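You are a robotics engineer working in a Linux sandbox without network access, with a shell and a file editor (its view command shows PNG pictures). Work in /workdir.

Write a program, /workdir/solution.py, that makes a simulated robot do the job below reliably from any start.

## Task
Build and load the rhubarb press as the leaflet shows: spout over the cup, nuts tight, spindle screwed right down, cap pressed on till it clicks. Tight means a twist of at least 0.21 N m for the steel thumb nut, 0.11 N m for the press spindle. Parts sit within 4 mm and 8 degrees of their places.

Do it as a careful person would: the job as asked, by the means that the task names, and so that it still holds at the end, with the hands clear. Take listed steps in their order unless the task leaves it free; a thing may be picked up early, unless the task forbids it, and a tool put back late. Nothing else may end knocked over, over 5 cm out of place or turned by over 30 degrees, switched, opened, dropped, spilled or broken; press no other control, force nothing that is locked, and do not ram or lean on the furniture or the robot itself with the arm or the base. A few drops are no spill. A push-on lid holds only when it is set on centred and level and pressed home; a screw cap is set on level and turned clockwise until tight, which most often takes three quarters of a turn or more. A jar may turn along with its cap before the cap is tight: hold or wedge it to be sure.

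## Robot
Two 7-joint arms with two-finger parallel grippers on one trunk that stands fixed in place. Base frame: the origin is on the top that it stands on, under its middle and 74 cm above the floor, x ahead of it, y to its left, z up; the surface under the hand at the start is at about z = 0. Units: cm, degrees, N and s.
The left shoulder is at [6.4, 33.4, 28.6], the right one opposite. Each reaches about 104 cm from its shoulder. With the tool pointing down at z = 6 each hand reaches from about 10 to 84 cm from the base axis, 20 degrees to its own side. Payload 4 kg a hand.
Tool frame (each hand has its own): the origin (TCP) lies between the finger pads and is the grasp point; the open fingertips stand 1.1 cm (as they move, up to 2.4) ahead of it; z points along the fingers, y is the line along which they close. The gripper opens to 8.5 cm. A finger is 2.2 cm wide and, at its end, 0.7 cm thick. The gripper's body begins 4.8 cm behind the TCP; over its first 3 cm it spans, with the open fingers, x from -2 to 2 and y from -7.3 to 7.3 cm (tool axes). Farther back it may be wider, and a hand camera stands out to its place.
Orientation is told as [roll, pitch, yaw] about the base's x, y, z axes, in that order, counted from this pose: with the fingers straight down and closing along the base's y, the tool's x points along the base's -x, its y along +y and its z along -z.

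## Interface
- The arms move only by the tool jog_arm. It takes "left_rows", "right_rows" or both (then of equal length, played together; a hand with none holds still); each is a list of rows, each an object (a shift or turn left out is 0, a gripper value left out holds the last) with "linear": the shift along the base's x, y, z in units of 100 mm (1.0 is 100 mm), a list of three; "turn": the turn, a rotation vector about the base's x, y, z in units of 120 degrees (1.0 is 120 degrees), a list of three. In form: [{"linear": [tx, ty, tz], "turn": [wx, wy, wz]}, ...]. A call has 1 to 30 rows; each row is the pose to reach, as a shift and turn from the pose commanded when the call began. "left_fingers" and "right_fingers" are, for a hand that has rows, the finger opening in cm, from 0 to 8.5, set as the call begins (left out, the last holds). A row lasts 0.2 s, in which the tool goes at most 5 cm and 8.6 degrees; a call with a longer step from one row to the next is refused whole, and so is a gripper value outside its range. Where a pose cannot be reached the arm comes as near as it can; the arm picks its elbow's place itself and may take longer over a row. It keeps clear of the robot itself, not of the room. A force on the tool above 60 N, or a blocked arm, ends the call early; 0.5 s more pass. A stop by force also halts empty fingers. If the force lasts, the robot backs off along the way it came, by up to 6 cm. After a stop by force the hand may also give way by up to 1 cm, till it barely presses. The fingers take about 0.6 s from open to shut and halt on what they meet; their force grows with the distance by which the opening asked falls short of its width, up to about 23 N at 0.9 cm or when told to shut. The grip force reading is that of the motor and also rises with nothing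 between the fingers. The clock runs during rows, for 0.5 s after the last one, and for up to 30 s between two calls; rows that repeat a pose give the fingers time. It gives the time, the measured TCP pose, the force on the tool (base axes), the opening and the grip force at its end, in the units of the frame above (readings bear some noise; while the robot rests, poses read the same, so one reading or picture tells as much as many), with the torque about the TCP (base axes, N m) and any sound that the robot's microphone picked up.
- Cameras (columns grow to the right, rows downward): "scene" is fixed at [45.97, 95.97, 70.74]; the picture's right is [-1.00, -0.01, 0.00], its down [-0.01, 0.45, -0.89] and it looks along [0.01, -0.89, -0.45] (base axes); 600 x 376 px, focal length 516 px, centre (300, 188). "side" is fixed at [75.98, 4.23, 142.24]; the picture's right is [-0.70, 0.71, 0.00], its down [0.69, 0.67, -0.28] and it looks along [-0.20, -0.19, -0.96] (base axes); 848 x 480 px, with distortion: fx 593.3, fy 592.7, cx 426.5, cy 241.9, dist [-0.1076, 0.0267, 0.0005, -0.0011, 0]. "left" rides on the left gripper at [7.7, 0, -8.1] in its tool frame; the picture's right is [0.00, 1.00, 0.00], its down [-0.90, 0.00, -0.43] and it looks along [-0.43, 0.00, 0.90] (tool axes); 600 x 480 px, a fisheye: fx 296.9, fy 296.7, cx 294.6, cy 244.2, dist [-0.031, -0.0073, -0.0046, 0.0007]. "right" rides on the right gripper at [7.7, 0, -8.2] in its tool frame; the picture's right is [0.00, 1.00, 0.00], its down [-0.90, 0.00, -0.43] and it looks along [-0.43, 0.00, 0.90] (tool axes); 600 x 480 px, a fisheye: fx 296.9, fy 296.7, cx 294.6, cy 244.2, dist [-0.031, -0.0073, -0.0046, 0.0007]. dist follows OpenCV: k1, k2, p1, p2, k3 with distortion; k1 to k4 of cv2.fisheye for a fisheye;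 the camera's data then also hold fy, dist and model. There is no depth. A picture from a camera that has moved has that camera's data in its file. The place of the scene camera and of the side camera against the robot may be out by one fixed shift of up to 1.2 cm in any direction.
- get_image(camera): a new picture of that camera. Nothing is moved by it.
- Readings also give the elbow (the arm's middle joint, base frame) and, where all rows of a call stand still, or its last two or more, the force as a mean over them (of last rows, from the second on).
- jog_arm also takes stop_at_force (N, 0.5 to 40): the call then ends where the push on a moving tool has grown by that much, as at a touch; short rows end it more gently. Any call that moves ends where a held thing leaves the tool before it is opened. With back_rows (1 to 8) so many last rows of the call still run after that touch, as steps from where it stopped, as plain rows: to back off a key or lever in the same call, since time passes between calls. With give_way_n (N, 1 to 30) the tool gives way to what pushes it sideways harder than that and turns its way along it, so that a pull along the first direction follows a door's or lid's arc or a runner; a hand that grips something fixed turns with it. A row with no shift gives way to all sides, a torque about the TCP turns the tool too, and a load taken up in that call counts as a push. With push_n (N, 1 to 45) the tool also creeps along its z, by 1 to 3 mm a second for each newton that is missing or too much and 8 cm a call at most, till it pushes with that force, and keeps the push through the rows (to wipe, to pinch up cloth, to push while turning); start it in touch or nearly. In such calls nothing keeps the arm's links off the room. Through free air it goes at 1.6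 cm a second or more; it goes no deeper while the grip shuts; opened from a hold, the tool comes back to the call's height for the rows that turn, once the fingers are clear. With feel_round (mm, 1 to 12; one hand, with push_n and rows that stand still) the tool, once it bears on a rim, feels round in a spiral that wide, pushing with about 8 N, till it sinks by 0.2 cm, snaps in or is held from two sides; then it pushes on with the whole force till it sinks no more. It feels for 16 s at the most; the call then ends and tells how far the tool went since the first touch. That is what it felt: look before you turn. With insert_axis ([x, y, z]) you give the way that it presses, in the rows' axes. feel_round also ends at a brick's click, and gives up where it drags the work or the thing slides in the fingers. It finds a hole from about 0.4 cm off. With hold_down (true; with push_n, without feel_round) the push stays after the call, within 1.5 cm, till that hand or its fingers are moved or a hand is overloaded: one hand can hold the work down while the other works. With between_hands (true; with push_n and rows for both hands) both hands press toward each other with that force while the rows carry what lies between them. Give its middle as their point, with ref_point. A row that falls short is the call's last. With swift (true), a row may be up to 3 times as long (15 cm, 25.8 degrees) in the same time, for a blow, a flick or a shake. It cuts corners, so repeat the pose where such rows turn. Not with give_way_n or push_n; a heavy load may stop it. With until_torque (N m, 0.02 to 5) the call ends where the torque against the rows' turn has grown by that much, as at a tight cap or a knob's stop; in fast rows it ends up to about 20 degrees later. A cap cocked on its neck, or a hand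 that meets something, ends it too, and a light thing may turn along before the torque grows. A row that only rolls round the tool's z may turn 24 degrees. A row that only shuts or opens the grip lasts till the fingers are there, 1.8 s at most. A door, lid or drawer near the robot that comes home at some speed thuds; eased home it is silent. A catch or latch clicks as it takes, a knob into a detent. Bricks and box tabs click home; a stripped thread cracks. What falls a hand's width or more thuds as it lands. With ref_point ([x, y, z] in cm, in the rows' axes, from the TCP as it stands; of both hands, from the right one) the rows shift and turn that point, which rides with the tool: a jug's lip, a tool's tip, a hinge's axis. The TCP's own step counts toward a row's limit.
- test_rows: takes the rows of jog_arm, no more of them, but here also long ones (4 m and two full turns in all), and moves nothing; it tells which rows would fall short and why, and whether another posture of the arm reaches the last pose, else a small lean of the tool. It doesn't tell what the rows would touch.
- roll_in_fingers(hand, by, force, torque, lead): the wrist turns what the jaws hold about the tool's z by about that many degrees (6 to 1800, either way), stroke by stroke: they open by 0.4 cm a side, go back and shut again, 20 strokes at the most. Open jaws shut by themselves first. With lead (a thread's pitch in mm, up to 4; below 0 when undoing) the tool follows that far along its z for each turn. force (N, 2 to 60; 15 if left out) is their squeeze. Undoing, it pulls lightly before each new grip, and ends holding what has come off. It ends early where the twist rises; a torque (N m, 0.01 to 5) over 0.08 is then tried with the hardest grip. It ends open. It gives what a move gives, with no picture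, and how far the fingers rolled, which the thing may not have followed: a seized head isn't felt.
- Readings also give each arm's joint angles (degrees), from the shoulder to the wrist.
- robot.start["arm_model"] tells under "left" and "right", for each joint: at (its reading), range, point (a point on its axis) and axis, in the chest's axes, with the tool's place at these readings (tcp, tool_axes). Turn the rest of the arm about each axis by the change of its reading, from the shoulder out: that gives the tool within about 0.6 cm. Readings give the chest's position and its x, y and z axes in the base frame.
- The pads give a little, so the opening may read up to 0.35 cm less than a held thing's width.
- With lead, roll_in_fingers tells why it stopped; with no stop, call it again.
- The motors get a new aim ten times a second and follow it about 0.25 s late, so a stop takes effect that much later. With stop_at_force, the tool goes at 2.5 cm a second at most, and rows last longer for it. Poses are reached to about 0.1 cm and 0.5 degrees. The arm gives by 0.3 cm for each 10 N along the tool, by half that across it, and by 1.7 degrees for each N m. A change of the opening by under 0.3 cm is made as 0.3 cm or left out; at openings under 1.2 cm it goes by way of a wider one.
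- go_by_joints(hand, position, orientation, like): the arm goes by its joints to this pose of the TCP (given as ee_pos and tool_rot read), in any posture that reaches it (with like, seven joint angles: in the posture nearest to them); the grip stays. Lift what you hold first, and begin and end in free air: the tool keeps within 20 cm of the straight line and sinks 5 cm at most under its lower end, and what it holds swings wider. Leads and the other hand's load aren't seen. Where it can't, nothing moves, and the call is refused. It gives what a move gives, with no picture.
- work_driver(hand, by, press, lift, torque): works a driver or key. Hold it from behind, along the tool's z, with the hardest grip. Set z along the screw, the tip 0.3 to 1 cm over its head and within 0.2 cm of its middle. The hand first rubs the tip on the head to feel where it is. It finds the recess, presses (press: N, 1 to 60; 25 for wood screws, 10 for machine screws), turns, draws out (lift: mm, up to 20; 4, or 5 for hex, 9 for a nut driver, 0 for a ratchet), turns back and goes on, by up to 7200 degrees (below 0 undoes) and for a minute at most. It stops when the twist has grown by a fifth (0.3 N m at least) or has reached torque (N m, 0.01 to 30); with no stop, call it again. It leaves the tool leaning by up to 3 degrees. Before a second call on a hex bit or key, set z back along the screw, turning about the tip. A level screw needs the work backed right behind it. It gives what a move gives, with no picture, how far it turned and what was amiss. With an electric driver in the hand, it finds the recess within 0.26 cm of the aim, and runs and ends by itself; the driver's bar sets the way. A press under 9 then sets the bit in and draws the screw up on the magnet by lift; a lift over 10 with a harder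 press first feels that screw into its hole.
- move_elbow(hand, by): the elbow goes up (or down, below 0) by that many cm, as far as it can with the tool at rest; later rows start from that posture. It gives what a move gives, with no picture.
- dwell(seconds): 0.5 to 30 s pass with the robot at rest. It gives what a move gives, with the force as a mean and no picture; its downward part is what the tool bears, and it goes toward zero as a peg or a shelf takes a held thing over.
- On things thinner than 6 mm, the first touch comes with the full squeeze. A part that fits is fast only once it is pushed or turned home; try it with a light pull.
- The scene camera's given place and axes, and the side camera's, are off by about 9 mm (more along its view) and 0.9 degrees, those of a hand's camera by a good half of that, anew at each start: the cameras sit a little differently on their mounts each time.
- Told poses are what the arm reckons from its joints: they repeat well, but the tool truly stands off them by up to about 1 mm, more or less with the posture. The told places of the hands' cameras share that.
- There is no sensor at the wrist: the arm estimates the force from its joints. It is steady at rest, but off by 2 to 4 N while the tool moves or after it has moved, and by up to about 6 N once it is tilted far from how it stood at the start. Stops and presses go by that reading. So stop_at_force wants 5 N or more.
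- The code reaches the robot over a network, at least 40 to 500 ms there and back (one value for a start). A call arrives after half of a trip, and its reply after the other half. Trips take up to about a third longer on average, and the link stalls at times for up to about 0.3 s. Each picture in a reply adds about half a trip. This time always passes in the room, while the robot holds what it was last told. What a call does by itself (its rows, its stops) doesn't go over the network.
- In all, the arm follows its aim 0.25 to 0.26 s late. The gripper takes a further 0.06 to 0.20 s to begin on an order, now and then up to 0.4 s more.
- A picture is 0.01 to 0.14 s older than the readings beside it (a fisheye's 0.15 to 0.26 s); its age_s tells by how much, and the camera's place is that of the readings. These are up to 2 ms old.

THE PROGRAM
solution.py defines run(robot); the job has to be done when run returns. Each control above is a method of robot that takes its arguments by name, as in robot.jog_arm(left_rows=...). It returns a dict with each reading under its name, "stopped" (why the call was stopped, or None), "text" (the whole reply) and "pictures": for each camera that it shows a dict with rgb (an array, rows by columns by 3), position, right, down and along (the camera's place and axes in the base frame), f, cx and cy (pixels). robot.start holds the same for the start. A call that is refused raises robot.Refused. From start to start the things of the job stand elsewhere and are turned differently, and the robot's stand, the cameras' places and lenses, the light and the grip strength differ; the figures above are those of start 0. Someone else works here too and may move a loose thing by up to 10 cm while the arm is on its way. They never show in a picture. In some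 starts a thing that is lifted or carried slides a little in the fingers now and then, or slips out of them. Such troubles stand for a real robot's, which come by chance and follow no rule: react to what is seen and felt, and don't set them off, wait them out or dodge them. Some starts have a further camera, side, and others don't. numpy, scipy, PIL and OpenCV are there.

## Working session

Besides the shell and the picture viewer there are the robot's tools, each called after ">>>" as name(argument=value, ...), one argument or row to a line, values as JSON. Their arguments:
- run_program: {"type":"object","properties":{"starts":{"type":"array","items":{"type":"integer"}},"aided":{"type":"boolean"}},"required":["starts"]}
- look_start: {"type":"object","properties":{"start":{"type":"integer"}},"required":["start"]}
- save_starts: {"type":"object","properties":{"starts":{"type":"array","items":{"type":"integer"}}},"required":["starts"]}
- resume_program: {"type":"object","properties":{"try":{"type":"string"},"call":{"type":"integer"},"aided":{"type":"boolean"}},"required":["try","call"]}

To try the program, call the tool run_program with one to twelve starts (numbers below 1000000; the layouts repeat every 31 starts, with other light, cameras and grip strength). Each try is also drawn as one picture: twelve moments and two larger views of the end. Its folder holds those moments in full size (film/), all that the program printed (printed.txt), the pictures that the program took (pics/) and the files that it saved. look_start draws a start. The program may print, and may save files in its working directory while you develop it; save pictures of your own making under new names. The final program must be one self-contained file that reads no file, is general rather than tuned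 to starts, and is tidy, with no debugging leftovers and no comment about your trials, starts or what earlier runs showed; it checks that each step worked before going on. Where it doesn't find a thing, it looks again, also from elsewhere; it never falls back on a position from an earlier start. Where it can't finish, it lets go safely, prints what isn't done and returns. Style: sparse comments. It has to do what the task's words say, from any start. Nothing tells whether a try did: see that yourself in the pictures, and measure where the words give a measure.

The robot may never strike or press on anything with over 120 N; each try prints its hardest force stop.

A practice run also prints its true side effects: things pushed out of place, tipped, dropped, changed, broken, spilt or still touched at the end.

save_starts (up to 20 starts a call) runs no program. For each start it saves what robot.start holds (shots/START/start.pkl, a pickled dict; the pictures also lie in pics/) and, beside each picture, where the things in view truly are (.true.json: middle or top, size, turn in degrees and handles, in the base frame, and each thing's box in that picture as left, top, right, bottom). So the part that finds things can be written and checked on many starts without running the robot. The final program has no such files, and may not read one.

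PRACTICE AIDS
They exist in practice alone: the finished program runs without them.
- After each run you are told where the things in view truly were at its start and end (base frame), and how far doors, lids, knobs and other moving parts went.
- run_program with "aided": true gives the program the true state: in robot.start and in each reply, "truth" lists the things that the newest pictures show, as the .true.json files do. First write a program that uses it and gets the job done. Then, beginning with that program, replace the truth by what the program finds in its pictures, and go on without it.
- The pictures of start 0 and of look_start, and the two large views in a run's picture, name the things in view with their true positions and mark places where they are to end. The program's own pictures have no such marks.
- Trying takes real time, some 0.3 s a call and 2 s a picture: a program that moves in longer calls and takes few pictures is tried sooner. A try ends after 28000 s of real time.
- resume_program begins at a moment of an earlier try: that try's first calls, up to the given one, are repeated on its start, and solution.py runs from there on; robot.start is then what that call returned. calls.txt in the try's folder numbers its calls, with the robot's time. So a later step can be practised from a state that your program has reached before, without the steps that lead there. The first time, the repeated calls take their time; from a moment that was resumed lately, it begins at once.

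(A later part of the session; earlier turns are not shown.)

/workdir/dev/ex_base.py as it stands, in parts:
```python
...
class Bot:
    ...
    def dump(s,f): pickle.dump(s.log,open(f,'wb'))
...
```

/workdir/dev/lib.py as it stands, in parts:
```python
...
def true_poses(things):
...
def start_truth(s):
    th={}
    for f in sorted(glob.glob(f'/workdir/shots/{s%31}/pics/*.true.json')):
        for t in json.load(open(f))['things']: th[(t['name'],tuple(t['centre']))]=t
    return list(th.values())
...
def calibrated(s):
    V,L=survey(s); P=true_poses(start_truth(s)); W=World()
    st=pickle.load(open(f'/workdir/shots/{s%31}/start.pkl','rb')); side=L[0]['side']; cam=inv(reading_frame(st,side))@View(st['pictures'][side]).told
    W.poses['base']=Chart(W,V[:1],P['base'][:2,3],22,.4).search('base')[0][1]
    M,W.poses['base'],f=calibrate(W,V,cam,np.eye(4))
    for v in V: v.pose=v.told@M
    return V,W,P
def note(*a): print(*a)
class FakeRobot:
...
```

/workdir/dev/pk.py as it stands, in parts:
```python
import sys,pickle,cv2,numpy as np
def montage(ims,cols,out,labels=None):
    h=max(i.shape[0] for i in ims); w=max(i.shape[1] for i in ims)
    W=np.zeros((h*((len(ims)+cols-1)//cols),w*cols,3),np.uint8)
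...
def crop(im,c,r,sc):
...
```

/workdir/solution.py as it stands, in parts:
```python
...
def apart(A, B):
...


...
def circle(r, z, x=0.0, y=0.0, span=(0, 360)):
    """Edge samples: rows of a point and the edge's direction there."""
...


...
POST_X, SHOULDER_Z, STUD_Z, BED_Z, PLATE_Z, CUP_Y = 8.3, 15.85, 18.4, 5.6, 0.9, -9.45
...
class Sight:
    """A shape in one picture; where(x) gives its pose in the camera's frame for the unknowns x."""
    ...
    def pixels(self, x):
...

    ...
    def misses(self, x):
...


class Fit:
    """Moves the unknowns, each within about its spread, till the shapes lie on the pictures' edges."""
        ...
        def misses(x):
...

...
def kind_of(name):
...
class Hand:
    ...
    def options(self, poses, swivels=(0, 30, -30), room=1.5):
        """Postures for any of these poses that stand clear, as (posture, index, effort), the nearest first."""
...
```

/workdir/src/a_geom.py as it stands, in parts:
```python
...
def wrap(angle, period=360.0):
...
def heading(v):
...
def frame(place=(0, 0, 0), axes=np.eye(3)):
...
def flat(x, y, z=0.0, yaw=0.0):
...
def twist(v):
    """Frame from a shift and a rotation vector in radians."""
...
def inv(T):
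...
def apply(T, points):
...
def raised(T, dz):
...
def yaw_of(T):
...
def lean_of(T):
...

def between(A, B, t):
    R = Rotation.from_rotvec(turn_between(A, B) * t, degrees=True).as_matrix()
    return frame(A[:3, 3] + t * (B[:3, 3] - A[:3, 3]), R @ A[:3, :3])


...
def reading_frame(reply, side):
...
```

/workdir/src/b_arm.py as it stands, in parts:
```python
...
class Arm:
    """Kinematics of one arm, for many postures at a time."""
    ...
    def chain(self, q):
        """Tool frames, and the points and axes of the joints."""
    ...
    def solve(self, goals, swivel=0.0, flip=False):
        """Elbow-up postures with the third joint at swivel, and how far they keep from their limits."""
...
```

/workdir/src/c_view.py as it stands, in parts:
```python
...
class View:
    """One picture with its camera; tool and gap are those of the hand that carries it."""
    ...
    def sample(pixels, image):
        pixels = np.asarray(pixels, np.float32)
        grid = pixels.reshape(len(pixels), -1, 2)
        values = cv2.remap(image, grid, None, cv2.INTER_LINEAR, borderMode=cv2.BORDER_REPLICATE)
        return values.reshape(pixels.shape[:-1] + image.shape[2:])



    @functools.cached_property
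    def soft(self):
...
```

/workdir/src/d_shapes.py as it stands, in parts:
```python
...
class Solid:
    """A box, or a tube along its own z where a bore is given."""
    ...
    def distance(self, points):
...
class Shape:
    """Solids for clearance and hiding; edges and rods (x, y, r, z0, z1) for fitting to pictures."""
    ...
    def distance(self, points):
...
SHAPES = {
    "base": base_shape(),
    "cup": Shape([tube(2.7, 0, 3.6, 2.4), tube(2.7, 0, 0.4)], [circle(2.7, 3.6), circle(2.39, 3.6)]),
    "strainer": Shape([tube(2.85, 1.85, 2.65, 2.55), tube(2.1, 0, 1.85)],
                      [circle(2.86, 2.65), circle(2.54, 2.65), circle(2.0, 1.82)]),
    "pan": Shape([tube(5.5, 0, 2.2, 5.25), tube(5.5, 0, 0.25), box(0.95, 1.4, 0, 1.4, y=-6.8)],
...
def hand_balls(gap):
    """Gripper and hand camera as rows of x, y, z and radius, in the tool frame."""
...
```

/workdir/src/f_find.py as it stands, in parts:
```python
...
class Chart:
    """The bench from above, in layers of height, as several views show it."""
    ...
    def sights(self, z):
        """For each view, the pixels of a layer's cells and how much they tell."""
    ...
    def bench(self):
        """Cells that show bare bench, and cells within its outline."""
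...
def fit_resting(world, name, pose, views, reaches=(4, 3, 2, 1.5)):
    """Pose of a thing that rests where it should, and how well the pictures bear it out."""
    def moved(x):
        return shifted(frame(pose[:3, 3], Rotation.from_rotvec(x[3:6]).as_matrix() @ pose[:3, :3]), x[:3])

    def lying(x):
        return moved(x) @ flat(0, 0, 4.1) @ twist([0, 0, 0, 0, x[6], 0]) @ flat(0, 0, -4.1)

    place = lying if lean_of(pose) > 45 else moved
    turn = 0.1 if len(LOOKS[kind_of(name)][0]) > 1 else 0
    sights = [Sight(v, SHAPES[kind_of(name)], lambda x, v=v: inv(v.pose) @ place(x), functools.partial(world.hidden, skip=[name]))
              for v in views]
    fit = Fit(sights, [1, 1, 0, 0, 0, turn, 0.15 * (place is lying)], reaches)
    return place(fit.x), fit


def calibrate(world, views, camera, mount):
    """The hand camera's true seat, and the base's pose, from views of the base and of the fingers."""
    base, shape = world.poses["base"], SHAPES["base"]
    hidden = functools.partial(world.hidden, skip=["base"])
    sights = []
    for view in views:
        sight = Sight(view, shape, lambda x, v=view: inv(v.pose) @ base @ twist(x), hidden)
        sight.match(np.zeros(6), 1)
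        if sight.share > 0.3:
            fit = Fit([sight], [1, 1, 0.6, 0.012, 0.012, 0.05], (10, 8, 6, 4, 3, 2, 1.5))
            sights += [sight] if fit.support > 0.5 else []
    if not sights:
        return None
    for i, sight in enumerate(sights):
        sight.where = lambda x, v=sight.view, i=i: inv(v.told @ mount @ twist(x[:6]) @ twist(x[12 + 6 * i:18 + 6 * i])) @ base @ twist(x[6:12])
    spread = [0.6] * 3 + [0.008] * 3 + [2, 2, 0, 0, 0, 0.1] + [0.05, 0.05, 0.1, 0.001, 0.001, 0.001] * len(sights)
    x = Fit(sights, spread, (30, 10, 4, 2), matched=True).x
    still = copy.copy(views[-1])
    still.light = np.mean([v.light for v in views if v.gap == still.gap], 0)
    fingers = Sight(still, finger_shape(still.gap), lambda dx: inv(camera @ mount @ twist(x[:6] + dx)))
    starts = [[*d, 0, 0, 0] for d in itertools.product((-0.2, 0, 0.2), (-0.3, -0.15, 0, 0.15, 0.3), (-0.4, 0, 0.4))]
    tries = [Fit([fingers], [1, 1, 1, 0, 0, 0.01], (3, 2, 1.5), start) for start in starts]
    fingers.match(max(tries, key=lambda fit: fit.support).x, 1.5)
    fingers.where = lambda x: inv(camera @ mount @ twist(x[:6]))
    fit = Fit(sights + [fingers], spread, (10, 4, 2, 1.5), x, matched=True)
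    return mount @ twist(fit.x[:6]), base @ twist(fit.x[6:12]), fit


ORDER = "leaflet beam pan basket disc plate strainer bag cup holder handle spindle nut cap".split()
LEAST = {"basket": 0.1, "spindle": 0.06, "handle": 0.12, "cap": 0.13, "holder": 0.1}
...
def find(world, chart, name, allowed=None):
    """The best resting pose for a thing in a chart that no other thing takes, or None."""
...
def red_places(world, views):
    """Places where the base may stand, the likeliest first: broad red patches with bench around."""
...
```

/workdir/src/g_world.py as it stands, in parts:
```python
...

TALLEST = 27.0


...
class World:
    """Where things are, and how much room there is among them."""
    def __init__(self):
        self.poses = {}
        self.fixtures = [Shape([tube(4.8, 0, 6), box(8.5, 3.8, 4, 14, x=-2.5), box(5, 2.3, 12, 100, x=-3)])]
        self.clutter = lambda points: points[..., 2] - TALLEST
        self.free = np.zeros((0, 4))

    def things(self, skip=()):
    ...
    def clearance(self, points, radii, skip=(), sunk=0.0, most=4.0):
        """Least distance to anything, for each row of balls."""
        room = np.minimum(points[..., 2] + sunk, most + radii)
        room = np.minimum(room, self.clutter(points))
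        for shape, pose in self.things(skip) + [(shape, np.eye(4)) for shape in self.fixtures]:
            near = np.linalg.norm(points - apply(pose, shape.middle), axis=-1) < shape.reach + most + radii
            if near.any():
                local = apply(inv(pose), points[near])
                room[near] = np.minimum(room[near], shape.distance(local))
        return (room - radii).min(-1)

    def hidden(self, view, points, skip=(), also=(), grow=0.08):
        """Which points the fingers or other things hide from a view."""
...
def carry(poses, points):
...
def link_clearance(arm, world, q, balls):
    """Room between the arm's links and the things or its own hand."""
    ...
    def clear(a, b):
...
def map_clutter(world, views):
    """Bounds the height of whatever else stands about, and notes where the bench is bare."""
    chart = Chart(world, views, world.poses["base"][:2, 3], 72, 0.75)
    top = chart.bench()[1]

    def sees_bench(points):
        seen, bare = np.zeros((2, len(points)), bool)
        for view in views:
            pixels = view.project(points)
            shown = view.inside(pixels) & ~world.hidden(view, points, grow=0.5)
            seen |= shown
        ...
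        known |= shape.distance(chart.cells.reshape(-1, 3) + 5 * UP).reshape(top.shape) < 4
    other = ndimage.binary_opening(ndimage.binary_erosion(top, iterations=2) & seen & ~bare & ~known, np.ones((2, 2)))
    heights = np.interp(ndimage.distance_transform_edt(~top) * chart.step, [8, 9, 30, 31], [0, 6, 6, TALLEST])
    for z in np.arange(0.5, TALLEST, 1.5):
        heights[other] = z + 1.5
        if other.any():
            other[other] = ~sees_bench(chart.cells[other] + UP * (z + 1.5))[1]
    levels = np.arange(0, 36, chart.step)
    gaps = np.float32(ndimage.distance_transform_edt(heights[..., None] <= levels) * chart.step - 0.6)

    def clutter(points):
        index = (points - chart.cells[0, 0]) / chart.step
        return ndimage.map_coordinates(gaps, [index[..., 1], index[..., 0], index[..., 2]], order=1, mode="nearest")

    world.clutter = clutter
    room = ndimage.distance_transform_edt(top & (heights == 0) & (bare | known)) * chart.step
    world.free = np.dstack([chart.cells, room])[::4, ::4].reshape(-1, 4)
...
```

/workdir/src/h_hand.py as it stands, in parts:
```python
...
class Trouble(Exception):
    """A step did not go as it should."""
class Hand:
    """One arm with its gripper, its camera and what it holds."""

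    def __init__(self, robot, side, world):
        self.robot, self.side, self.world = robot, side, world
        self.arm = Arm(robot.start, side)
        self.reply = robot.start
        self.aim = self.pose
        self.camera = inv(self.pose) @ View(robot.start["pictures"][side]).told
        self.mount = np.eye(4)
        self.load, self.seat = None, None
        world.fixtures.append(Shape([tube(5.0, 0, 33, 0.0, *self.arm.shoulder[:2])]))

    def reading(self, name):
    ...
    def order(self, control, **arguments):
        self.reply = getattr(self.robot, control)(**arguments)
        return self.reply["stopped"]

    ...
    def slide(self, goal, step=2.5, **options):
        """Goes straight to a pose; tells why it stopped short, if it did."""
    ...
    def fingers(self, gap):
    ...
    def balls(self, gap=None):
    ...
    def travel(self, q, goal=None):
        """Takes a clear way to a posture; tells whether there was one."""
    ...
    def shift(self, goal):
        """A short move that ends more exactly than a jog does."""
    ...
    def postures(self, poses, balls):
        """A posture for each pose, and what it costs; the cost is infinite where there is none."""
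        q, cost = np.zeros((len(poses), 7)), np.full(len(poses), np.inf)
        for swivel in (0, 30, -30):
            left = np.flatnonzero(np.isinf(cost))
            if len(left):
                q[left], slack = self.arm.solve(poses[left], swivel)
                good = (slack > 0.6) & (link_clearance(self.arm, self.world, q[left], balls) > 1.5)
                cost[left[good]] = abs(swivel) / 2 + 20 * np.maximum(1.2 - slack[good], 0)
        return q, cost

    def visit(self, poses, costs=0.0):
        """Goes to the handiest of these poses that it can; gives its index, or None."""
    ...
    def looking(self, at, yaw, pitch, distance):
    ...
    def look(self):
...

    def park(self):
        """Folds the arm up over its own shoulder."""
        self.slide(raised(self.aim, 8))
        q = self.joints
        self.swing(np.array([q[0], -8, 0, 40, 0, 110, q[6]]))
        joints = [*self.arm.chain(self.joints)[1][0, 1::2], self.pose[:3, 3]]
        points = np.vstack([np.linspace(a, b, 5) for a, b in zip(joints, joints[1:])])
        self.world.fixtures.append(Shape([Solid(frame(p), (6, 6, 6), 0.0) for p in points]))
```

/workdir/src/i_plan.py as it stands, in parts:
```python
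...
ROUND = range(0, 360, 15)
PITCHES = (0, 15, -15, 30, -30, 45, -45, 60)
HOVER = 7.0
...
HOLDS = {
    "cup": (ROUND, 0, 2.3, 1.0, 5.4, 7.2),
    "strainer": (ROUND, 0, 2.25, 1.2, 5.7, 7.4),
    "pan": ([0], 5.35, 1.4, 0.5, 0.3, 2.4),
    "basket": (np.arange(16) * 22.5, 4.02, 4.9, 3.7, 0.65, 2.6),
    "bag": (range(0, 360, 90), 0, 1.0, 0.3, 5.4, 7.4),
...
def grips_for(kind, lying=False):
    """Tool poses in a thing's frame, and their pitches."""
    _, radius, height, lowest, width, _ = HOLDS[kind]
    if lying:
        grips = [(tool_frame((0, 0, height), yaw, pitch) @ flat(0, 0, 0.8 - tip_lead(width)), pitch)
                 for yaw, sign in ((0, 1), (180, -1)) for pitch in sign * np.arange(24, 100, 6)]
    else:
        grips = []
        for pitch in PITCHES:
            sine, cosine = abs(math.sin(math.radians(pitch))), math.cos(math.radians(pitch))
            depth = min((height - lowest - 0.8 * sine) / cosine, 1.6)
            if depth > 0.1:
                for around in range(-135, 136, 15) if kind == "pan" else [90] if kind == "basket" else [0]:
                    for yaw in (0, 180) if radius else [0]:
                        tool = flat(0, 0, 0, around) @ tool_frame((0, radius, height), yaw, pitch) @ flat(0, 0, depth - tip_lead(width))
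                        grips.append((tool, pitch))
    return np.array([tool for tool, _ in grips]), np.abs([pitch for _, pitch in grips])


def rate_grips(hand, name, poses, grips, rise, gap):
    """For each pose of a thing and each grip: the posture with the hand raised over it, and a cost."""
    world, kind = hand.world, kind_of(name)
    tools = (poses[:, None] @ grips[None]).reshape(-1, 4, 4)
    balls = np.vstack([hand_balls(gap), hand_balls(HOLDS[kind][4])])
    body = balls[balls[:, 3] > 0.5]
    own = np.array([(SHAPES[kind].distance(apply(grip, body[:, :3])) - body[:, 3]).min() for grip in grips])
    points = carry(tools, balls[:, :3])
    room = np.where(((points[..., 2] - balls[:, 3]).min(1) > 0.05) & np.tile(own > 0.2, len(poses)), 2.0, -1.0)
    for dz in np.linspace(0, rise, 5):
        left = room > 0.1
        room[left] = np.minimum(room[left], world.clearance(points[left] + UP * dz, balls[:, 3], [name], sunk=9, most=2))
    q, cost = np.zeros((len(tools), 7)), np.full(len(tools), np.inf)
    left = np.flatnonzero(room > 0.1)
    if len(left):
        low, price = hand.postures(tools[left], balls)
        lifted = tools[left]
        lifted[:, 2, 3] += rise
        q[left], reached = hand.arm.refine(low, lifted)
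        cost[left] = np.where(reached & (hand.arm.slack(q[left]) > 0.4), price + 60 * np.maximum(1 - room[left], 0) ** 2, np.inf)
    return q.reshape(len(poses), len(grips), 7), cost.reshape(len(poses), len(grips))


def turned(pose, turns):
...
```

```bash
cd /workdir && sed -i 's/for yaw, sign in ((0, 1), (180, -1))/for yaw, sign in ((0, -1), (180, 1))/' src/i_plan.py && ls /tmp/poses* && cat > /tmp/t.py <<'EOF'
exec(open('/workdir/dev/lib.py').read())
for s in (0,3,4,9,24,29):
    W=World(); d=pickle.load(open(f'/tmp/poses{s}.pkl','rb')); W.poses=d if isinstance(d,dict) else d[0]
    W.clutter=lambda p: np.full(p.shape[:-1],9.)
    R=FakeRobot(s); H=sorted((Hand(R,k,W) for k in('left','right')),key=lambda h:np.linalg.norm(h.arm.shoulder[:2]-W.poses['base'][:2,3])); h=H[0]
    S=W.poses['spindle']
    print(s,'holder in spindle ground frame',apply(inv(S@inv(LYING)) if lean_of(S)>45 else inv(S),W.poses['holder'][:3,3]), 'lean',round(lean_of(S)))
    if lean_of(S)>45:
        g,p=grips_for('spindle',True)
        q,c=rate_grips(h,'spindle',S[None],g,HOVER,4.5)
        tg=turned(W.poses['holder']@flat(0,0,.4),ROUND)
        q2,c2=rate_grips(h,'spindle',tg,g,6,4.5)
        print(' take',c[0].round()); print(' put',c2.min(0).round())
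    for n in ('basket','handle'):
        print(' ',n,W.poses[n][:2,3],[round(float(np.linalg.norm(W.poses[n][:2,3]-k.arm.shoulder[:2]))) for k in H])
print(H[0].arm.upper,H[0].arm.fore,H[0].arm.wrist,H[0].arm.low,H[0].arm.high,H[0].arm.shoulder)
EOF
python3 /tmp/t.py
python3 - <<'EOF'
exec(open('/workdir/dev/lib.py').read())
for s in range(31):
    P=true_poses(start_truth(s)); sh=[np.array([6.4,-33.4]),np.array([6.4,33.4])]
    sh.sort(key=lambda a:np.linalg.norm(a-P['base'][:2,3]))
    d={n:[int(np.linalg.norm(p[:2,3]-a)) for a in sh] for n,p in P.items() if n!='leaflet'}
    print(s,{n:v for n,v in d.items() if v[0]>78 or v[0]<24})
EOF
```

```text
/tmp/poses0.pkl
/tmp/poses24.pkl
/tmp/poses29.pkl
/tmp/poses3.pkl
/tmp/poses4.pkl
/tmp/poses9.pkl
0 holder in spindle ground frame [  0.2  -10.29   0.  ] lean 78
 take [inf inf inf inf inf 34.  0.  0.  0.  0.  0.  0.  0. inf inf inf inf inf inf inf inf  0.  0.  0.  0.  0.]
 put [inf inf inf inf inf inf inf inf inf inf inf inf inf inf inf inf inf inf inf inf inf inf inf inf inf inf]
  basket [ 81.14 -41.6 ] [76, 106]
  handle [ 20.87 -26.35] [16, 61]
3 holder in spindle ground frame [-0.03  0.08 -0.4 ] lean 0
  basket [ 98.62 -43.98] [93, 120]
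  handle [ 36.91 -14.81] [36, 57]
4 holder in spindle ground frame [-5.49  1.78 -0.57] lean 84
 take [inf inf inf inf inf inf inf inf inf inf inf inf  3. inf inf inf inf inf inf inf inf inf inf inf inf 14.]
 put [inf inf inf inf inf inf inf inf inf inf inf inf inf inf inf inf inf inf inf inf inf inf inf inf inf inf]
  basket [59.45 83.87] [74, 129]
  handle [38.08 19.05] [35, 61]
9 holder in spindle ground frame [-5.4   2.51  0.07] lean 77
 take [39.  7.  0.  0.  0.  0.  0.  0.  3. 22. inf inf inf inf  7.  0.  0.  0.  0.  0.  0.  3. 22. inf inf inf]
 put [inf inf inf inf inf inf inf inf inf inf inf inf inf inf inf inf inf inf inf inf inf inf inf inf inf inf]
  basket [ 84.57 -54.62] [81, 118]
  handle [ 43.88 -49.62] [41, 91]
24 holder in spindle ground frame [-0.07  0.08 -0.4 ] lean 0
  basket [ 39.58 -76.32] [55, 114]
  handle [  7.73 -13.73] [19, 47]
29 holder in spindle ground frame [ 5.08  3.49 -0.04] lean 77
 take [inf inf inf inf inf inf inf inf 34. 12.  1.  0.  0. inf inf inf inf inf inf inf inf 34. 12.  1.  5.  8.]
 put [inf inf inf inf inf inf inf inf inf inf inf inf inf inf inf inf inf inf inf inf inf inf inf inf inf inf]
  basket [ 85.55 -47.59] [81, 113]
  handle [33.59  0.6 ] [43, 43]
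42.0806894460975 31.43577848059475 30.95000912765437 [-175.  -20. -175.    2. -175. -117. -175.] [175. 126. 175. 145. 175. 117. 175.] [  6.  -33.   28.6]
0 {'handle': [16, 61]}
1 {'basket': [90, 121]}
2 {'basket': [88, 120], 'disc': [80, 130]}
3 {'basket': [92, 120]}
4 {'cup': [15, 74], 'beam': [23, 47], 'spindle': [21, 67], 'cap': [9, 63]}
5 {'beam': [23, 49], 'handle': [21, 70]}
6 {}
7 {'basket': [85, 117], 'handle': [14, 65]}
8 {'beam': [18, 49]}
9 {'basket': [80, 117]}
10 {'basket': [88, 120], 'spindle': [23, 67]}
11 {}
12 {'strainer': [15, 54], 'bag1': [16, 79], 'nut2': [14, 64]}
13 {'basket': [86, 119], 'beam': [23, 66]}
14 {'cup': [11, 74], 'handle': [19, 58], 'spindle': [20, 74], 'cap': [16, 69]}
15 {'strainer': [16, 72], 'basket': [81, 143], 'beam': [15, 57], 'nut1': [23, 82]}
16 {'strainer': [20, 47], 'basket': [87, 120]}
17 {'strainer': [11, 68]}
18 {'basket': [82, 116], 'beam': [22, 49], 'handle': [16, 73]}
19 {'beam': [17, 50], 'handle': [16, 66]}
20 {'basket': [81, 117], 'handle': [17, 63]}
21 {'basket': [81, 114], 'handle': [22, 64]}
22 {'basket': [79, 117]}
23 {'handle': [19, 80], 'spindle': [17, 67]}
24 {'base': [20, 80], 'bag1': [18, 85], 'handle': [19, 47], 'nut1': [20, 60], 'nut2': [17, 53]}
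25 {'handle': [20, 65]}
26 {'basket': [83, 116], 'handle': [21, 55]}
27 {'basket': [85, 118], 'handle': [15, 58]}
28 {'basket': [79, 109], 'beam': [16, 50], 'nut2': [20, 53]}
29 {'basket': [80, 113], 'beam': [23, 53]}
30 {'basket': [89, 116], 'bag2': [80, 118]}
```

```bash
cd /workdir && cat > /tmp/t.py <<'EOF'
exec(open('/workdir/dev/lib.py').read())
def load(s):
    W=World(); d=pickle.load(open(f'/tmp/poses{s}.pkl','rb')); W.poses=d if isinstance(d,dict) else d[0]
    W.clutter=lambda p: np.full(p.shape[:-1],9.)
    R=FakeRobot(s); H=sorted((Hand(R,k,W) for k in('left','right')),key=lambda h:np.linalg.norm(h.arm.shoulder[:2]-W.poses['base'][:2,3])); return W,H
W,H=load(3); h=H[0]
for hold in [(4.02,4.9,3.7,.65,2.6),(4.02,5.1,3.9,.65,2.6),(4.02,5.2,4.1,.65,2.4)]:
    HOLDS['basket']=(HOLDS['basket'][0],*hold)
    g,p=grips_for('basket'); balls=np.vstack([hand_balls(hold[-1]),hand_balls(.65)]); body=balls[balls[:,3]>.5]
    print(hold,p,np.array([(SHAPES['basket'].distance(apply(x,body[:,:3]))-body[:,3]).min() for x in g]))
    q,c=rate_grips(h,'basket',turned(W.poses['basket'],HOLDS['basket'][0]),g,HOVER,hold[-1]); print(c.min(0))
W,H=load(24)
for h in H:
    g,p=grips_for('handle'); P=turned(W.poses['handle'],[0,180]); print(yaw_of(P[0]))
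    T=(P[:,None]@g[None]).reshape(-1,4,4); balls=hand_balls(3.8)
    print(p,'room',W.clearance(carry(T,balls[:,:3]),balls[:,3],['handle'],sunk=9))
    for sw in (0,30,-30,60,-60):
        q,sl=h.arm.solve(T,sw); print(h.side,sw,sl,link_clearance(h.arm,W,q,balls))
EOF
python3 /tmp/t.py
```

```text
(4.02, 4.9, 3.7, 0.65, 2.6) [ 0  0 15 15 15 15 30 30 30 30 45 45 45 45 60 60] [ 1.53  1.53  1.21  1.21  1.21  1.21  0.67  0.67  0.67  0.67 -0.08 -0.08 -0.08 -0.08 -1.   -1.  ]
[inf inf inf inf inf inf inf inf inf inf inf inf inf inf inf inf]
(4.02, 5.1, 3.9, 0.65, 2.6) [ 0  0 15 15 15 15 30 30 30 30 45 45 45 45 60 60] [ 1.72  1.72  1.41  1.41  1.41  1.41  0.87  0.87  0.87  0.87  0.11  0.11  0.11  0.11 -0.83 -0.83]
[inf inf inf inf inf inf inf inf inf inf inf inf inf inf inf inf]
(4.02, 5.2, 4.1, 0.65, 2.4) [ 0  0 15 15 15 15 30 30 30 30 45 45 45 45 60 60] [ 1.92  1.92  1.61  1.61  1.61  1.61  1.07  1.07  1.07  1.07  0.32  0.32  0.32  0.32 -0.63 -0.63]
[ inf  inf  inf  inf  inf  inf  inf  inf  inf  inf 0.   0.   0.   1.08  inf  inf]
91.51293686568326
[ 0 15 15 30 30] room [ 4.    1.61  1.65 -2.23 -4.68  0.18  2.11 -0.76 -4.68 -3.51]
right 0 [ -3.27  -0.27 -11.09  -0.31  -1.    -3.26 -11.08   2.78  -1.     7.75] [ 4.    1.23 -1.9   0.33 -5.09  4.   -1.89  1.22 -5.1   0.32]
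right 30 [ -2.97   2.63 -10.79   1.78  -1.    -2.97 -10.78   3.11  -1.     8.37] [ 4.    1.23 -1.9   0.33  4.    4.   -1.9   1.21  4.    0.32]
right -30 [ -3.57   2.44 -11.41   2.02  -1.    -3.57 -11.4    2.45  -1.     6.58] [ 3.5  -0.1  -2.11 -5.27 -0.33  3.5  -2.11 -0.11 -0.34 -5.27]
right 60 [ -2.71   3.34 -10.61   3.97  -1.    -2.7  -10.6    3.34  -1.     7.92] [ 4.    1.22 -2.29  0.33  4.    4.   -2.29  1.21  4.    0.32]
right -60 [ -3.86   2.19 -11.68   4.26  -1.    -3.86 -11.67   2.2   -1.     4.76] [ 1.62 -1.27 -4.44 -6.79  1.16  1.64 -4.5  -1.27  1.14 -6.79]
91.51293686568326
[ 0 15 15 30 30] room [ 4.    1.61  1.65 -2.23 -4.68  0.18  2.11 -0.76 -4.68 -3.51]
left 0 [ 7.9   7.3   7.11  4.29  4.97 -0.35 -0.37 -0.19 -0.38 -0.39] [ 0.7   0.56  0.79  0.32 -6.55  0.71  0.8   0.57 -6.54  0.33]
left 30 [6.79 6.62 7.05 3.98 5.05 2.09 1.3  5.19 0.92 3.03] [-6.5  -4.79 -6.87 -3.19 -6.54 -6.5  -6.87 -4.79 -6.54 -3.19]
left -30 [8.47 7.88 7.03 4.59 4.89 2.01 1.22 5.04 0.84 3.15] [ 4.    1.22  0.91  0.32 -6.55  4.    0.91  1.23 -6.54  0.34]
left 60 [5.18 4.83 5.7  3.74 4.73 3.82 2.78 4.83 2.11 3.74] [-4.46 -7.28 -2.87 -3.86 -6.54 -4.45 -2.88 -7.28 -6.54 -3.86]
left -60 [8.09 8.36 6.97 4.81 4.73 3.76 2.71 5.81 2.01 4.81] [ 4.    1.22  0.9   0.32 -6.56  4.    0.9   1.23 -6.55  0.33]
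```

```bash
cd /workdir && python3 - <<'EOF'
import re
def sub(f,a,b):
    s=open(f).read(); assert a in s,(f,a); open(f,'w').write(s.replace(a,b,1))
sub('src/c_view.py','''image.shape[2:])



    @functools''','''image.shape[2:])

    @functools''')
# world: picklable clutter, parked arms, riders
sub('src/g_world.py','''        self.clutter = lambda points: points[..., 2] - TALLEST
        self.free = np.zeros((0, 4))
''','''        self.parked, self.built = {}, []
        self.gaps, self.corner = None, None
        self.free = np.zeros((0, 4))

    def put(self, name, pose):
        """Notes where a thing is; what is built on the base goes along with it."""
        for rider in self.built if name == "base" else ():
            self.poses[rider] = pose @ inv(self.poses["base"]) @ self.poses[rider]
        self.poses[name] = pose

    def clutter(self, points):
        """Distance to whatever is not part of the job."""
        if self.gaps is None:
            return points[..., 2] - TALLEST
        x, y, z = np.moveaxis((points - self.corner) / GRAIN, -1, 0)
        return ndimage.map_coordinates(self.gaps, [y, x, z], order=1, mode="nearest")
''')
sub('src/g_world.py','TALLEST = 27.0\n','TALLEST, GRAIN = 27.0, 0.75\n')
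sub('src/g_world.py','[(shape, np.eye(4)) for shape in self.fixtures]','[(shape, np.eye(4)) for shape in [*self.fixtures, *self.parked.values()]]')
sub('src/g_world.py','72, 0.75)','72, GRAIN)')
s=open('src/g_world.py').read()
i=s.index('    gaps = np.float32(ndimage'); 
s=s[:i]+'''    world.gaps = np.float32(ndimage.distance_transform_edt(heights[..., None] <= levels) * chart.step - 0.6)
    world.corner = chart.cells[0, 0]
    room = ndimage.distance_transform_edt(top & (heights == 0) & (bare | known)) * chart.step
    world.free = np.dstack([chart.cells, room])[::4, ::4].reshape(-1, 4)


'''
open('src/g_world.py','w').write(s)
sub('src/h_hand.py','''    def __init__(self, robot, side, world):
        self.robot, self.side, self.world = robot, side, world
        self.arm = Arm(robot.start, side)
        self.reply = robot.start
''','''    def __init__(self, robot, side, world, readings):
        self.robot, self.side, self.world, self.reply = robot, side, world, readings
        self.arm = Arm(robot.start, side)
''')
sub('src/h_hand.py','self.mount = np.eye(4)\n','self.mount, self.calibrated = np.eye(4), False\n')
sub('src/h_hand.py','self.reply = getattr(self.robot, control)(**arguments)','self.reply.update(getattr(self.robot, control)(**arguments))')
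s=open('src/h_hand.py').read()
i=s.index('    def park(self):')
s=s[:i]+'''    def park(self):
        """Folds the arm up over its own shoulder."""
        self.slide(raised(self.aim, np.clip(44 - self.aim[2, 3], 0, 10)))
        q = self.joints
        if not self.travel(np.array([q[0], -8, 0, 40, 0, 110, q[6]])):
            raise Trouble(f"the {self.side} arm finds no way to fold up")
        joints = [*self.arm.chain(self.joints)[1][0, 1::2], self.pose[:3, 3]]
        points = np.vstack([np.linspace(a, b, 5) for a, b in zip(joints, joints[1:])])
        self.world.parked[self.side] = Shape([Solid(frame(p), (6, 6, 6), 0.0) for p in points])


'''
open('src/h_hand.py','w').write(s)
sub('src/h_hand.py','for swivel in (0, 30, -30):','for swivel in (0, 30, -30, 60, -60):')
sub('src/h_hand.py','balls) > 1.5)\n                cost','balls) > 1.2)\n                cost')
sub('src/i_plan.py','PITCHES = (0, 15, -15, 30, -30, 45, -45, 60)','PITCHES = (0, 10, -10, 20, -20, 32, -32, 45, -45, 58)')
sub('src/i_plan.py','4.02, 4.9, 3.7, 0.65, 2.6','4.02, 5.2, 4.0, 0.65, 2.4')
sub('src/i_plan.py','for dz in np.linspace(0, rise, 5):','for dz in np.linspace(0, rise, 3 + int(rise / 1.6)):')
sub('src/f_find.py','ORDER = "leaflet beam pan basket disc plate strainer bag cup holder handle spindle nut cap".split()','NAMES = "leaflet beam pan basket disc plate strainer bag1 bag2 cup holder handle spindle nut1 nut2 cap".split()')
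open('src/i_plan.py','a').write('\n\n')
open('src/f_find.py','a').write('\n\n')
EOF
tail -c 300 src/e_fit.py; sed -n 1,5p src/f_find.py
cat > src/j_eye.py <<'EOF'
# ---------------------------------------------------------------- looking about

class Scout:
    """Moves a hand's camera about and keeps the world up to date."""

    def __init__(self, robot):
        self.robot, self.world = robot, World()
        readings = dict(robot.start)
        self.hands = [Hand(robot, side, self.world, readings) for side in ("left", "right")]
        self.hand = None

    def use(self, hand):
        if hand is not self.hand:
            for other in self.hands:
                if other is not hand and other.side not in self.world.parked:
                    other.park()
            self.world.parked.pop(hand.side, None)
            self.hand = hand

    def look_at(self, place, distance=43.0, avoid=()):
        """A view from above a place with the camera turned away from the yaws to avoid, or None."""
        hand = self.hand
        ways = [(yaw, pitch, distance + more) for yaw in ROUND for pitch in (25, 10, -8) for more in (0, 6)
                if all(abs(wrap(yaw - other)) >= 80 for other in avoid)]
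        costs = np.array([25 - pitch + 3 * (far - distance) for _, pitch, far in ways])
        return None if hand.visit([hand.looking(place, *way) for way in ways], costs) is None else hand.look()

    def look_round(self, place, count, distance=43.0):
        views = []
        for _ in range(count):
            view = self.look_at(place, distance, [heading(-v.pose[:3, 1]) for v in views])
            views += [] if view is None else [view]
        return views

    def calibrate(self, views):
        hand = self.hand
        result = calibrate(self.world, views, hand.camera, hand.mount)
        if result is None:
            return False
        hand.mount, base = result
        hand.calibrated = True
        self.world.put("base", base)
        for view in views:
            view.pose = view.told @ hand.mount
        return True

    def find_base(self):
        """Finds the base, and calibrates the nearer arm's camera on it; gives the views taken."""
        world, start = self.world, self.robot.start
        views = [View(picture, tool=reading_frame(start, name) if name in ("left", "right") else None, gap=8.5)
                 for name, picture in start["pictures"].items()]
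        places = red_places(world, views)[:3] + [np.array([x, y, 0.0]) for y in (-40, 40, 0) for x in (45, 70)]
        for _ in range(10):
            place = places.pop(0) if places else None
            if place is None:
                break
            self.use(min(self.hands, key=lambda hand: np.linalg.norm(hand.arm.shoulder - place)))
            world.poses.clear()
            views = self.look_round(place, 1)
            found = Chart(world, views, place, 30, 0.4).search("base") if views else []
            if found and found[0][0] > 0.25:
                world.poses["base"] = found[0][1]
                for _ in range(2):
                    view = self.look_at(found[0][1][:3, 3], avoid=[heading(-v.pose[:3, 1]) for v in views])
                    views += [] if view is None else [view]
                if len(views) > 1 and self.calibrate(views):
                    return views
                places.insert(0, found[0][1][:3, 3])
        raise Trouble("the press base is not to be found")

    def survey(self):
        """Finds every part, looking more closely wherever one is, or may be, far from all views."""
        world = self.world
        views = self.find_base()
        base, tried = world.poses["base"], [world.poses["base"][:3, 3]]
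        for rounds_left in range(5, -1, -1):
            world.poses = {"base": base}
            chart = Chart(world, views, base[:2, 3], 62, 0.3)
            top = chart.bench()[1]
            for name in NAMES:
                pose = find(world, chart, name, ndimage.binary_dilation(top, iterations=10))
                if pose is not None:
                    world.poses[name] = pose
            missing = [name for name in NAMES if name not in world.poses and name != "leaflet"]
            wanted = np.array([pose[:3, 3] for name, pose in world.poses.items() if name != "leaflet"]) * [1, 1, 0]
            wanted = wanted[distances(wanted, tried).min(1) > 19]
            if missing and not len(wanted):
                wanted = chart.cells[::20, ::20][ndimage.binary_erosion(top, iterations=30)[::20, ::20]]
                wanted = wanted[(distances(wanted, tried).min(1) > 17) & ~world.hidden(views[0], wanted)]
            note("survey", len(views), "missing", missing, "wanted", len(wanted))
            if not len(wanted) or not rounds_left:
                break
            for _ in range(3):
                if len(wanted):
                    near = distances(wanted, wanted) < 17
                    group = near[np.argmax(near.sum(1) - 0.1 * distances(wanted, tried[:1])[:, 0])]
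                    tried.append(wanted[group].mean(0))
                    views += self.look_round(tried[-1], 1, 41)
                    wanted = wanted[~group]
        map_clutter(world, views)
        return views

    def check(self, name, views):
        """Whether a loose thing still stands where it was; None where the views can't tell."""
        pose, fit = fit_resting(self.world, name, self.world.poses[name], views, (8, 5, 3, 2, 1.5))
        if max(sight.share for sight in fit.sights) < 0.3:
            return None
        note("check", name, fit.support, pose[:2, 3] - self.world.poses[name][:2, 3])
        if fit.support > 0.4:
            self.world.put(name, pose)
        return fit.support > 0.4

    def search(self, name, place):
        """Looks for a thing that is not where it was, in ever wider circles."""
        world, views = self.world, []
        last = world.poses.get(name)
        for count, distance, half in ((1, 32, 16), (2, 36, 24), (3, 46, 45)):
            if last is not None and name != "base":
                world.poses.pop(name, None)
            views += self.look_round(place * [1, 1, 0], count, distance)
            pose = find(world, Chart(world, views, place, half, 0.25, [name, *world.built] if name == "base" else ()), name)
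            note("search", name, len(views), pose is not None)
            if pose is not None:
                world.put(name, pose)
                return
        raise Trouble(f"the {name} is not to be found")


EOF
cat >> src/a_geom.py <<'EOF'
EOF
python3 - <<'EOF'
def sub(f,a,b):
    s=open(f).read(); assert a in s,(f,a); open(f,'w').write(s.replace(a,b,1))
sub('/workdir/src/a_geom.py','def between(','''def distances(points, others):
    return np.linalg.norm(np.asarray(points)[:, None, :2] - np.asarray(others)[None, :, :2], axis=2)


def between(''')
sub('/workdir/src/f_find.py','base @ twist(fit.x[6:12]), fit','base @ twist(fit.x[6:12])')
sub('/workdir/dev/lib.py',"M,W.poses['base'],f=calibrate","M,W.poses['base']=calibrate")
EOF
```

```text
       self.x, self.sights = x, sights
        self.doubt = np.zeros(len(x))
        self.doubt[free] = np.sqrt(np.diag(np.linalg.inv(H)))
        hits = trust * np.exp(-(misses(x) / 0.9) ** 2)
        self.count, self.hits = len(hits), hits.sum()
        self.support = self.hits / (self.count + 4)
# ---------------------------------------------------------------- finding things

def ring(r, z, n=12):
    a = np.arange(n) * 2 * math.pi / n
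    return np.c_[r * np.cos(a), r * np.sin(a), np.full(n, z)]
```

```bash
cd /workdir && cat > src/k_move.py <<'EOF'
# ---------------------------------------------------------------- taking and setting down

class Place:
    """Where a thing is to rest, in the frame of an anchor, and how it is to be brought there."""

    def __init__(self, anchor, rest, turns, drop=0.0, rise=HOVER, near=1.5, plumb=False):
        self.anchor, self.rest, self.turns = anchor, rest, turns
        self.drop, self.rise, self.near, self.plumb = drop, rise, near, plumb

    def poses(self, world):
        return turned(raised(world.poses.get(self.anchor, np.eye(4)) @ self.rest, self.drop), self.turns)


class Mover(Scout):
    """Picks things up and brings them to their places."""

    def plan(self, hand, name, pose, place=None):
        """Ways to take a thing that let it be set at a place, as (cost, posture, tool pose), the best first."""
        kind, lying = kind_of(name), lean_of(pose) > 45
        grips, pitches = grips_for(kind, lying)
        if place is not None and place.plumb:
            grips, pitches = grips[pitches == 0], pitches[pitches == 0]
        if not len(grips):
            return []
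        poses = turned(pose, [0] if lying else HOLDS[kind][0])
        onward = 0.0 if place is None else rate_grips(hand, name, place.poses(self.world), grips, place.rise, parting(kind))[1].min(0)
        q, cost = rate_grips(hand, name, poses, grips, HOVER, HOLDS[kind][5])
        cost += onward + 0.8 * pitches + 0.08 * np.abs(q - hand.joints).max(2)
        best = [np.unravel_index(i, cost.shape) for i in np.argsort(cost, axis=None)[:6]]
        return [(cost[i, j], q[i, j], poses[i] @ grips[j]) for i, j in best if np.isfinite(cost[i, j])]

    def take(self, name, ways):
        """Grips a thing in the first of these ways that it can reach, and lifts it."""
        world, hand, kind = self.world, self.hand, kind_of(name)
        width, wide = HOLDS[kind][4:]
        hand.fingers(wide)
        tool = next((tool for _, q, tool in ways if hand.travel(q, raised(tool, HOVER))), None)
        if tool is None:
            raise Trouble(f"no way leads to the {name}")
        grip = inv(world.poses[name]) @ tool
        self.review(name, hand.look())
        tool = world.poses[name] @ grip
        hand.shift(raised(tool, HOVER))
        if hand.slide(tool, stop_at_force=9):
            raise Trouble(f"the fingers met something on the way down to the {name}")
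        hand.fingers(0)
        note("gripped", name, hand.gap, hand.reading("grasp_force"), hand.force)
        if not width - 0.6 < hand.gap < width + 0.4:
            raise Trouble(f"the fingers shut to {hand.gap:.1f} cm on the {name}")
        hand.load, hand.seat, hand.held = name, inv(hand.pose) @ world.poses.pop(name), hand.gap
        hand.slide(raised(hand.aim, HOVER))
        self.see_load(hand.look())

    def review(self, name, view):
        """Makes sure that a thing, and those around it, still stand where they were."""
        world = self.world
        around = [other for other, pose in world.poses.items()
                  if other not in (name, "leaflet", *world.built) and apart(pose, view.tool) < 16]
        moved = [other for other in around if self.check(other, [view]) is False]
        moved += [] if self.check(name, [view]) else [name]
        before = {other: world.poses[other] for other in moved}
        for other in reversed(moved):
            self.search(other, before[other][:3, 3])
        if moved:
            raise Trouble("things have been moved: " + ", ".join(moved))

    def see_load(self, view):
        """Measures how the held thing sits in the fingers."""
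        hand, seat = self.hand, self.hand.seat
        eye = inv(view.pose) @ view.tool

        def fit(spread, guess=None):
            sight = Sight(view, SHAPES[kind_of(hand.load)], lambda x: eye @ twist(x) @ seat, self.world.hidden)
            return Fit([sight], spread, (7, 4, 3, 2, 1.5), guess)

        best = fit([0.3, 0.1, 0, 0.003, 0.003, 0.003])
        loose = fit([0.5, 0.1, 0.3, 0.01, 0.1, 0.01])
        note("load", hand.load, best.support, best.x, loose.support, loose.x, dev=(view, best))
        if loose.support > 1.2 * best.support:
            best = loose
        if best.support < 0.3:
            raise Trouble(f"the {hand.load} is not seen in the fingers")
        hand.seat = twist(best.x) @ seat

    def see_anchor(self, name, view):
        """Pose of the base or the holder, as this very posture of the arm reckons it."""
        world, hand = self.world, self.hand
        pose = world.poses[name]
        load = [] if hand.load is None else [(SHAPES[kind_of(hand.load)], view.tool @ hand.seat)]
        sight = Sight(view, SHAPES[name], lambda x: inv(view.pose) @ pose @ twist(x), functools.partial(world.hidden, skip=[name], also=load))
        fit = Fit([sight], [0.5, 0.5, 0.03, 0.0005, 0.0005, 0.05], (8, 5, 3, 2, 1.5))
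        note("anchor", name, fit.support, fit.count, fit.x, dev=(view, fit))
        return pose @ twist(fit.x) if fit.support > 0.4 else None

    def bring(self, place):
        """Holds the load just over its place; gives the pose that it is to be let go at."""
        world, hand, name = self.world, self.hand, self.hand.load
        for _ in range(3):
            poses, grip = place.poses(world), inv(hand.seat)
            q, cost = (v[:, 0] for v in rate_grips(hand, name, poses, grip[None], place.rise, parting(kind_of(name))))
            cost += 0.08 * np.abs(q - hand.joints).max(1)
            i = next((i for i in np.argsort(cost)[:5] if np.isfinite(cost[i]) and hand.travel(q[i], raised(poses[i] @ grip, place.rise))), None)
            if i is None:
                raise Trouble(f"no way leads to the {name}'s place")
            view = hand.look()
            self.see_load(view)
            if place.anchor is None:
                return poses[i]
            anchor = self.see_anchor(place.anchor, view)
            if anchor is not None:
                break
            self.search(place.anchor, world.poses[place.anchor][:3, 3])
        else:
            raise Trouble(f"the {place.anchor} is not seen well")
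        relative = inv(world.poses[place.anchor]) @ poses[i]
        world.put(place.anchor, flat(*anchor[:2, 3], 0, yaw_of(anchor)))
        if hand.slide(raised(anchor @ relative @ inv(hand.seat), place.near), stop_at_force=10):
            raise Trouble(f"the {name} met something on its way down")
        view = hand.look()
        self.see_load(view)
        again = self.see_anchor(place.anchor, view)
        if again is None:
            raise Trouble(f"the {place.anchor} is not seen well")
        hand.shift(raised(again @ relative @ inv(hand.seat), place.near))
        return again @ relative

    def lower(self, pose, beyond=0.3):
        """Lowers the load till it bears on something; tells how high over the pose it then is."""
        hand = self.hand
        above = (hand.aim @ hand.seat)[2, 3] - pose[2, 3]
        if above <= 0.8 or not hand.slide(raised(hand.aim, 0.6 - above), stop_at_force=9):
            hand.slide(raised(hand.aim, -min(above, 0.6) - beyond), 0.1, stop_at_force=5)
        note("lowered", (hand.pose @ hand.seat)[2, 3] - pose[2, 3], hand.force, hand.reply["stopped"])
        return (hand.pose @ hand.seat)[2, 3] - pose[2, 3]

    def release(self, pose, rise):
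        """Lets the load go where it rests at a pose, and draws back."""
        hand, name = self.hand, self.hand.load
        hand.load = None
        hand.fingers(parting(kind_of(name)))
        self.world.poses[name] = pose
        hand.slide(raised(hand.aim, rise))

    def set_down(self, place):
        hand, name = self.hand, self.hand.load
        pose = self.bring(place)
        height = self.lower(pose, 0.0 if place.drop else 0.3)
        if height > 0.3:
            raise Trouble(f"the {name} stands {height:.1f} cm too high")
        self.release(raised(pose, -place.drop), HOVER)


EOF
cat > src/l_job.py <<'EOF'
# ---------------------------------------------------------------- the press

def on_base(x, y, z, turns=ROUND, **options):
    return Place("base", flat(x, y, z), turns, rise=max(20.5 - z - options.get("drop", 0), 4), **options)


FLOOR_Z, RIM_Z = BED_Z + 0.25, BED_Z + 6.05
PLACES = {
    "cup": on_base(0, CUP_Y, PLATE_Z),
    "strainer": on_base(0, CUP_Y, PLATE_Z + 1.75, near=3.0),
    "pan": on_base(0, 0, BED_Z, [0], near=2.0),
    "basket": on_base(0, 0, FLOOR_Z, HOLDS["basket"][0], near=3.0),
    "bag1": on_base(0, 0, FLOOR_Z, HOLDS["bag"][0], drop=5.5),
    "disc": on_base(0, 0, FLOOR_Z + 1.8, drop=4.0),
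    "bag2": on_base(0, 0, FLOOR_Z + 2.7, HOLDS["bag"][0], drop=2.8),
    "plate": on_base(0, 0, FLOOR_Z + 4.5, near=2.3),
}


class Job(Mover):
    def fit(self, name):
        place = PLACES[name]
        ways = self.plan(self.hand, name, self.world.poses[name], place)
        note("ways", name, [round(w[0]) for w in ways])
        self.take(name, ways)
        self.set_down(place)
        self.world.built.append(name)


def run(robot):
    job = Job(robot)
    job.survey()
    for name in PLACES:
        job.fit(name)
EOF
cat >> src/i_plan.py <<'EOF'
def parting(kind):
    """The opening at which a thing is let go."""
    return HOLDS[kind][4] + 0.9
EOF
python3 - <<'EOF'
def sub(f,a,b):
    s=open(f).read(); assert a in s,(f,a); open(f,'w').write(s.replace(a,b,1))
sub('/workdir/src/h_hand.py','self.load, self.seat = None, None','self.load, self.seat, self.held = None, None, None')
EOF
cat > dev/z_dev.py <<'EOF'
import pickle, traceback, time, sys, os
np.set_printoptions(precision=2, suppress=True, linewidth=200)
DEV = dict(calls=0, n=0, job=None, log=[], truth={}, t0=time.time())
RESUME = None
KIND={'press base':'base','juice cup':'cup','juice strainer':'strainer','juice pan':'pan','press basket':'basket','rhubarb pulp bag':'bag','drain disc':'disc','press plate':'plate','press beam':'beam','press handle':'handle','steel thumb nut':'nut','press spindle':'spindle','spindle cap':'cap'}
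def fmt(a):
    if isinstance(a,(float,np.floating)): return f'{a:.2f}'
    if isinstance(a,np.ndarray) and a.ndim==0: return fmt(a.item())
    if isinstance(a,np.ndarray) and a.shape==(6,): return str(np.r_[a[:3],np.degrees(a[3:])])
    return str(a)
def note(*a, dev=None):
    tag=''
    if dev is not None:
        view,fit=dev; s=fit.sights[0]; DEV['n']+=1; tag=f"#{DEV['n']}"
        im=(255*(view.rgb/255)**.7).astype(np.uint8); im=cv2.resize(im,None,fx=2,fy=2,interpolation=cv2.INTER_CUBIC)
        for s in fit.sights:
          if s.view is view and len(s.points):
            for q,m,k in zip(s.pixels(fit.x)*2+.5,s.misses(fit.x),s.contrast):
                cv2.circle(im,(int(round(q[0])),int(round(q[1]))),1,(0,255,255) if abs(m)<.7 and k>.02 else (255,255,0) if k>.02 else (255,0,255),-1)
        cv2.imwrite(f"fit{DEV['n']:03d}.jpg",im[:,:,::-1])
    with open('log.txt','a') as f: print(f"[{DEV['calls']}|p{len(DEV['log'])}]{tag}",*map(fmt,a),file=f)
def state(job):
    w=job.world
    d=dict(world={k:v for k,v in w.__dict__.items() if k not in('fixtures','parked')},parked={k:[s.pose for s in v.solids] for k,v in w.parked.items()},
      hands=[{k:v for k,v in h.__dict__.items() if k not in('robot','world','arm','reply')} for h in job.hands],hand=job.hand.side,
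      job={k:v for k,v in job.__dict__.items() if k not in('robot','world','hands','hand')})
    return copy.deepcopy(d)
def restore(job,d):
    job.world.__dict__.update(d['world']); job.__dict__.update(d['job'])
    job.world.parked={k:Shape([Solid(p,(6,6,6),0.0) for p in v]) for k,v in d['parked'].items()}
    for h,v in zip(job.hands,d['hands']): h.__dict__.update(v)
    job.hand=[h for h in job.hands if h.side==d['hand']][0]
def mark(tag):
    note('MARK',tag,round(time.time()-DEV['t0']),'s')
    d=state(DEV['job']); d['reply']=dict(DEV['job'].hand.reply); d['reply'].pop('pictures',None)
    if d['world']['gaps'] is not None: d['world']['gaps']=np.float16(d['world']['gaps'])
    pickle.dump(d,open(f"state{DEV['calls']}.pkl",'wb'))
class Proxy:
    def __init__(s,robot): s.robot=robot; s.start=robot.start; s.Refused=robot.Refused
    def __getattr__(s,name):
        def call(**k):
            DEV['calls']+=1
            r=getattr(s.robot,name)(**k)
            if name=='get_image':
                j=DEV['job']; h=j.hand
                if 'truth' in r: DEV['truth']=r['truth']
                DEV['log'].append(dict(pic={a:b for a,b in r['pictures'][k['camera']].items()},tool=h.pose,gap=h.gap,mount=h.mount,load=h.load,seat=h.seat,poses=dict(j.world.poses),built=list(j.world.built),truth=r.get('truth'),call=DEV['calls']))
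            elif r.get('stopped') or name in('roll_in_fingers',) or 'push_n' in k or any(w in r['text'].lower() for w in('sound','heard','click','thud')):
                note(name,'->',' | '.join(l for l in r['text'].split('\n') if not l.startswith(('left_','right_','chest','clock'))))
            return r
        return call
def begin(robot,resume=None):
    p=Proxy(robot)
    if resume:
        run_,call=resume
        d=pickle.load(open(f'/workdir/runs/{run_}/state{call}.pkl','rb')); d['world']['gaps']=np.float32(d['world']['gaps'])
        p.start=pickle.load(open(f'/workdir/runs/{run_}/start.pkl','rb')); DEV['calls']=call
    pickle.dump(p.start,open('start.pkl','wb'))
    job=DEV['job']=Job(p)
    if resume: restore(job,d); job.hand.reply.update(d['reply'])
    return job
def guarded(f):
    def run(robot):
        try: f(robot)
        except Exception as e:
            tb=traceback.extract_tb(sys.exc_info()[2]); msg=f'EXC {e!r} '+' < '.join(f'{t.name}:{t.lineno}' for t in tb[::-1][:6]); print(msg); note(msg)
        pickle.dump(DEV['log'],open('views.pkl','wb'))
    return run
EOF
cat > dev/build.sh <<'EOF'
#!/bin/bash
cd /workdir; python3 - "$@" <<'PY'
import sys,glob
fs=sorted(glob.glob('src/[a-x]_*.py'))+['dev/z_dev.py']+sys.argv[1:]
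open('solution.py','w').write('\n\n\n'.join(open(f).read().strip() for f in fs)+'\n')
PY
python3 -m py_compile solution.py
EOF
cat > dev/ex1.py <<'EOF'
@guarded
def run(robot):
    job=begin(robot)
    job.survey(); mark('surveyed')
    for name in PLACES:
        job.fit(name); mark(name)
EOF
dev/build.sh dev/ex1.py
```

```text
(no output)
```

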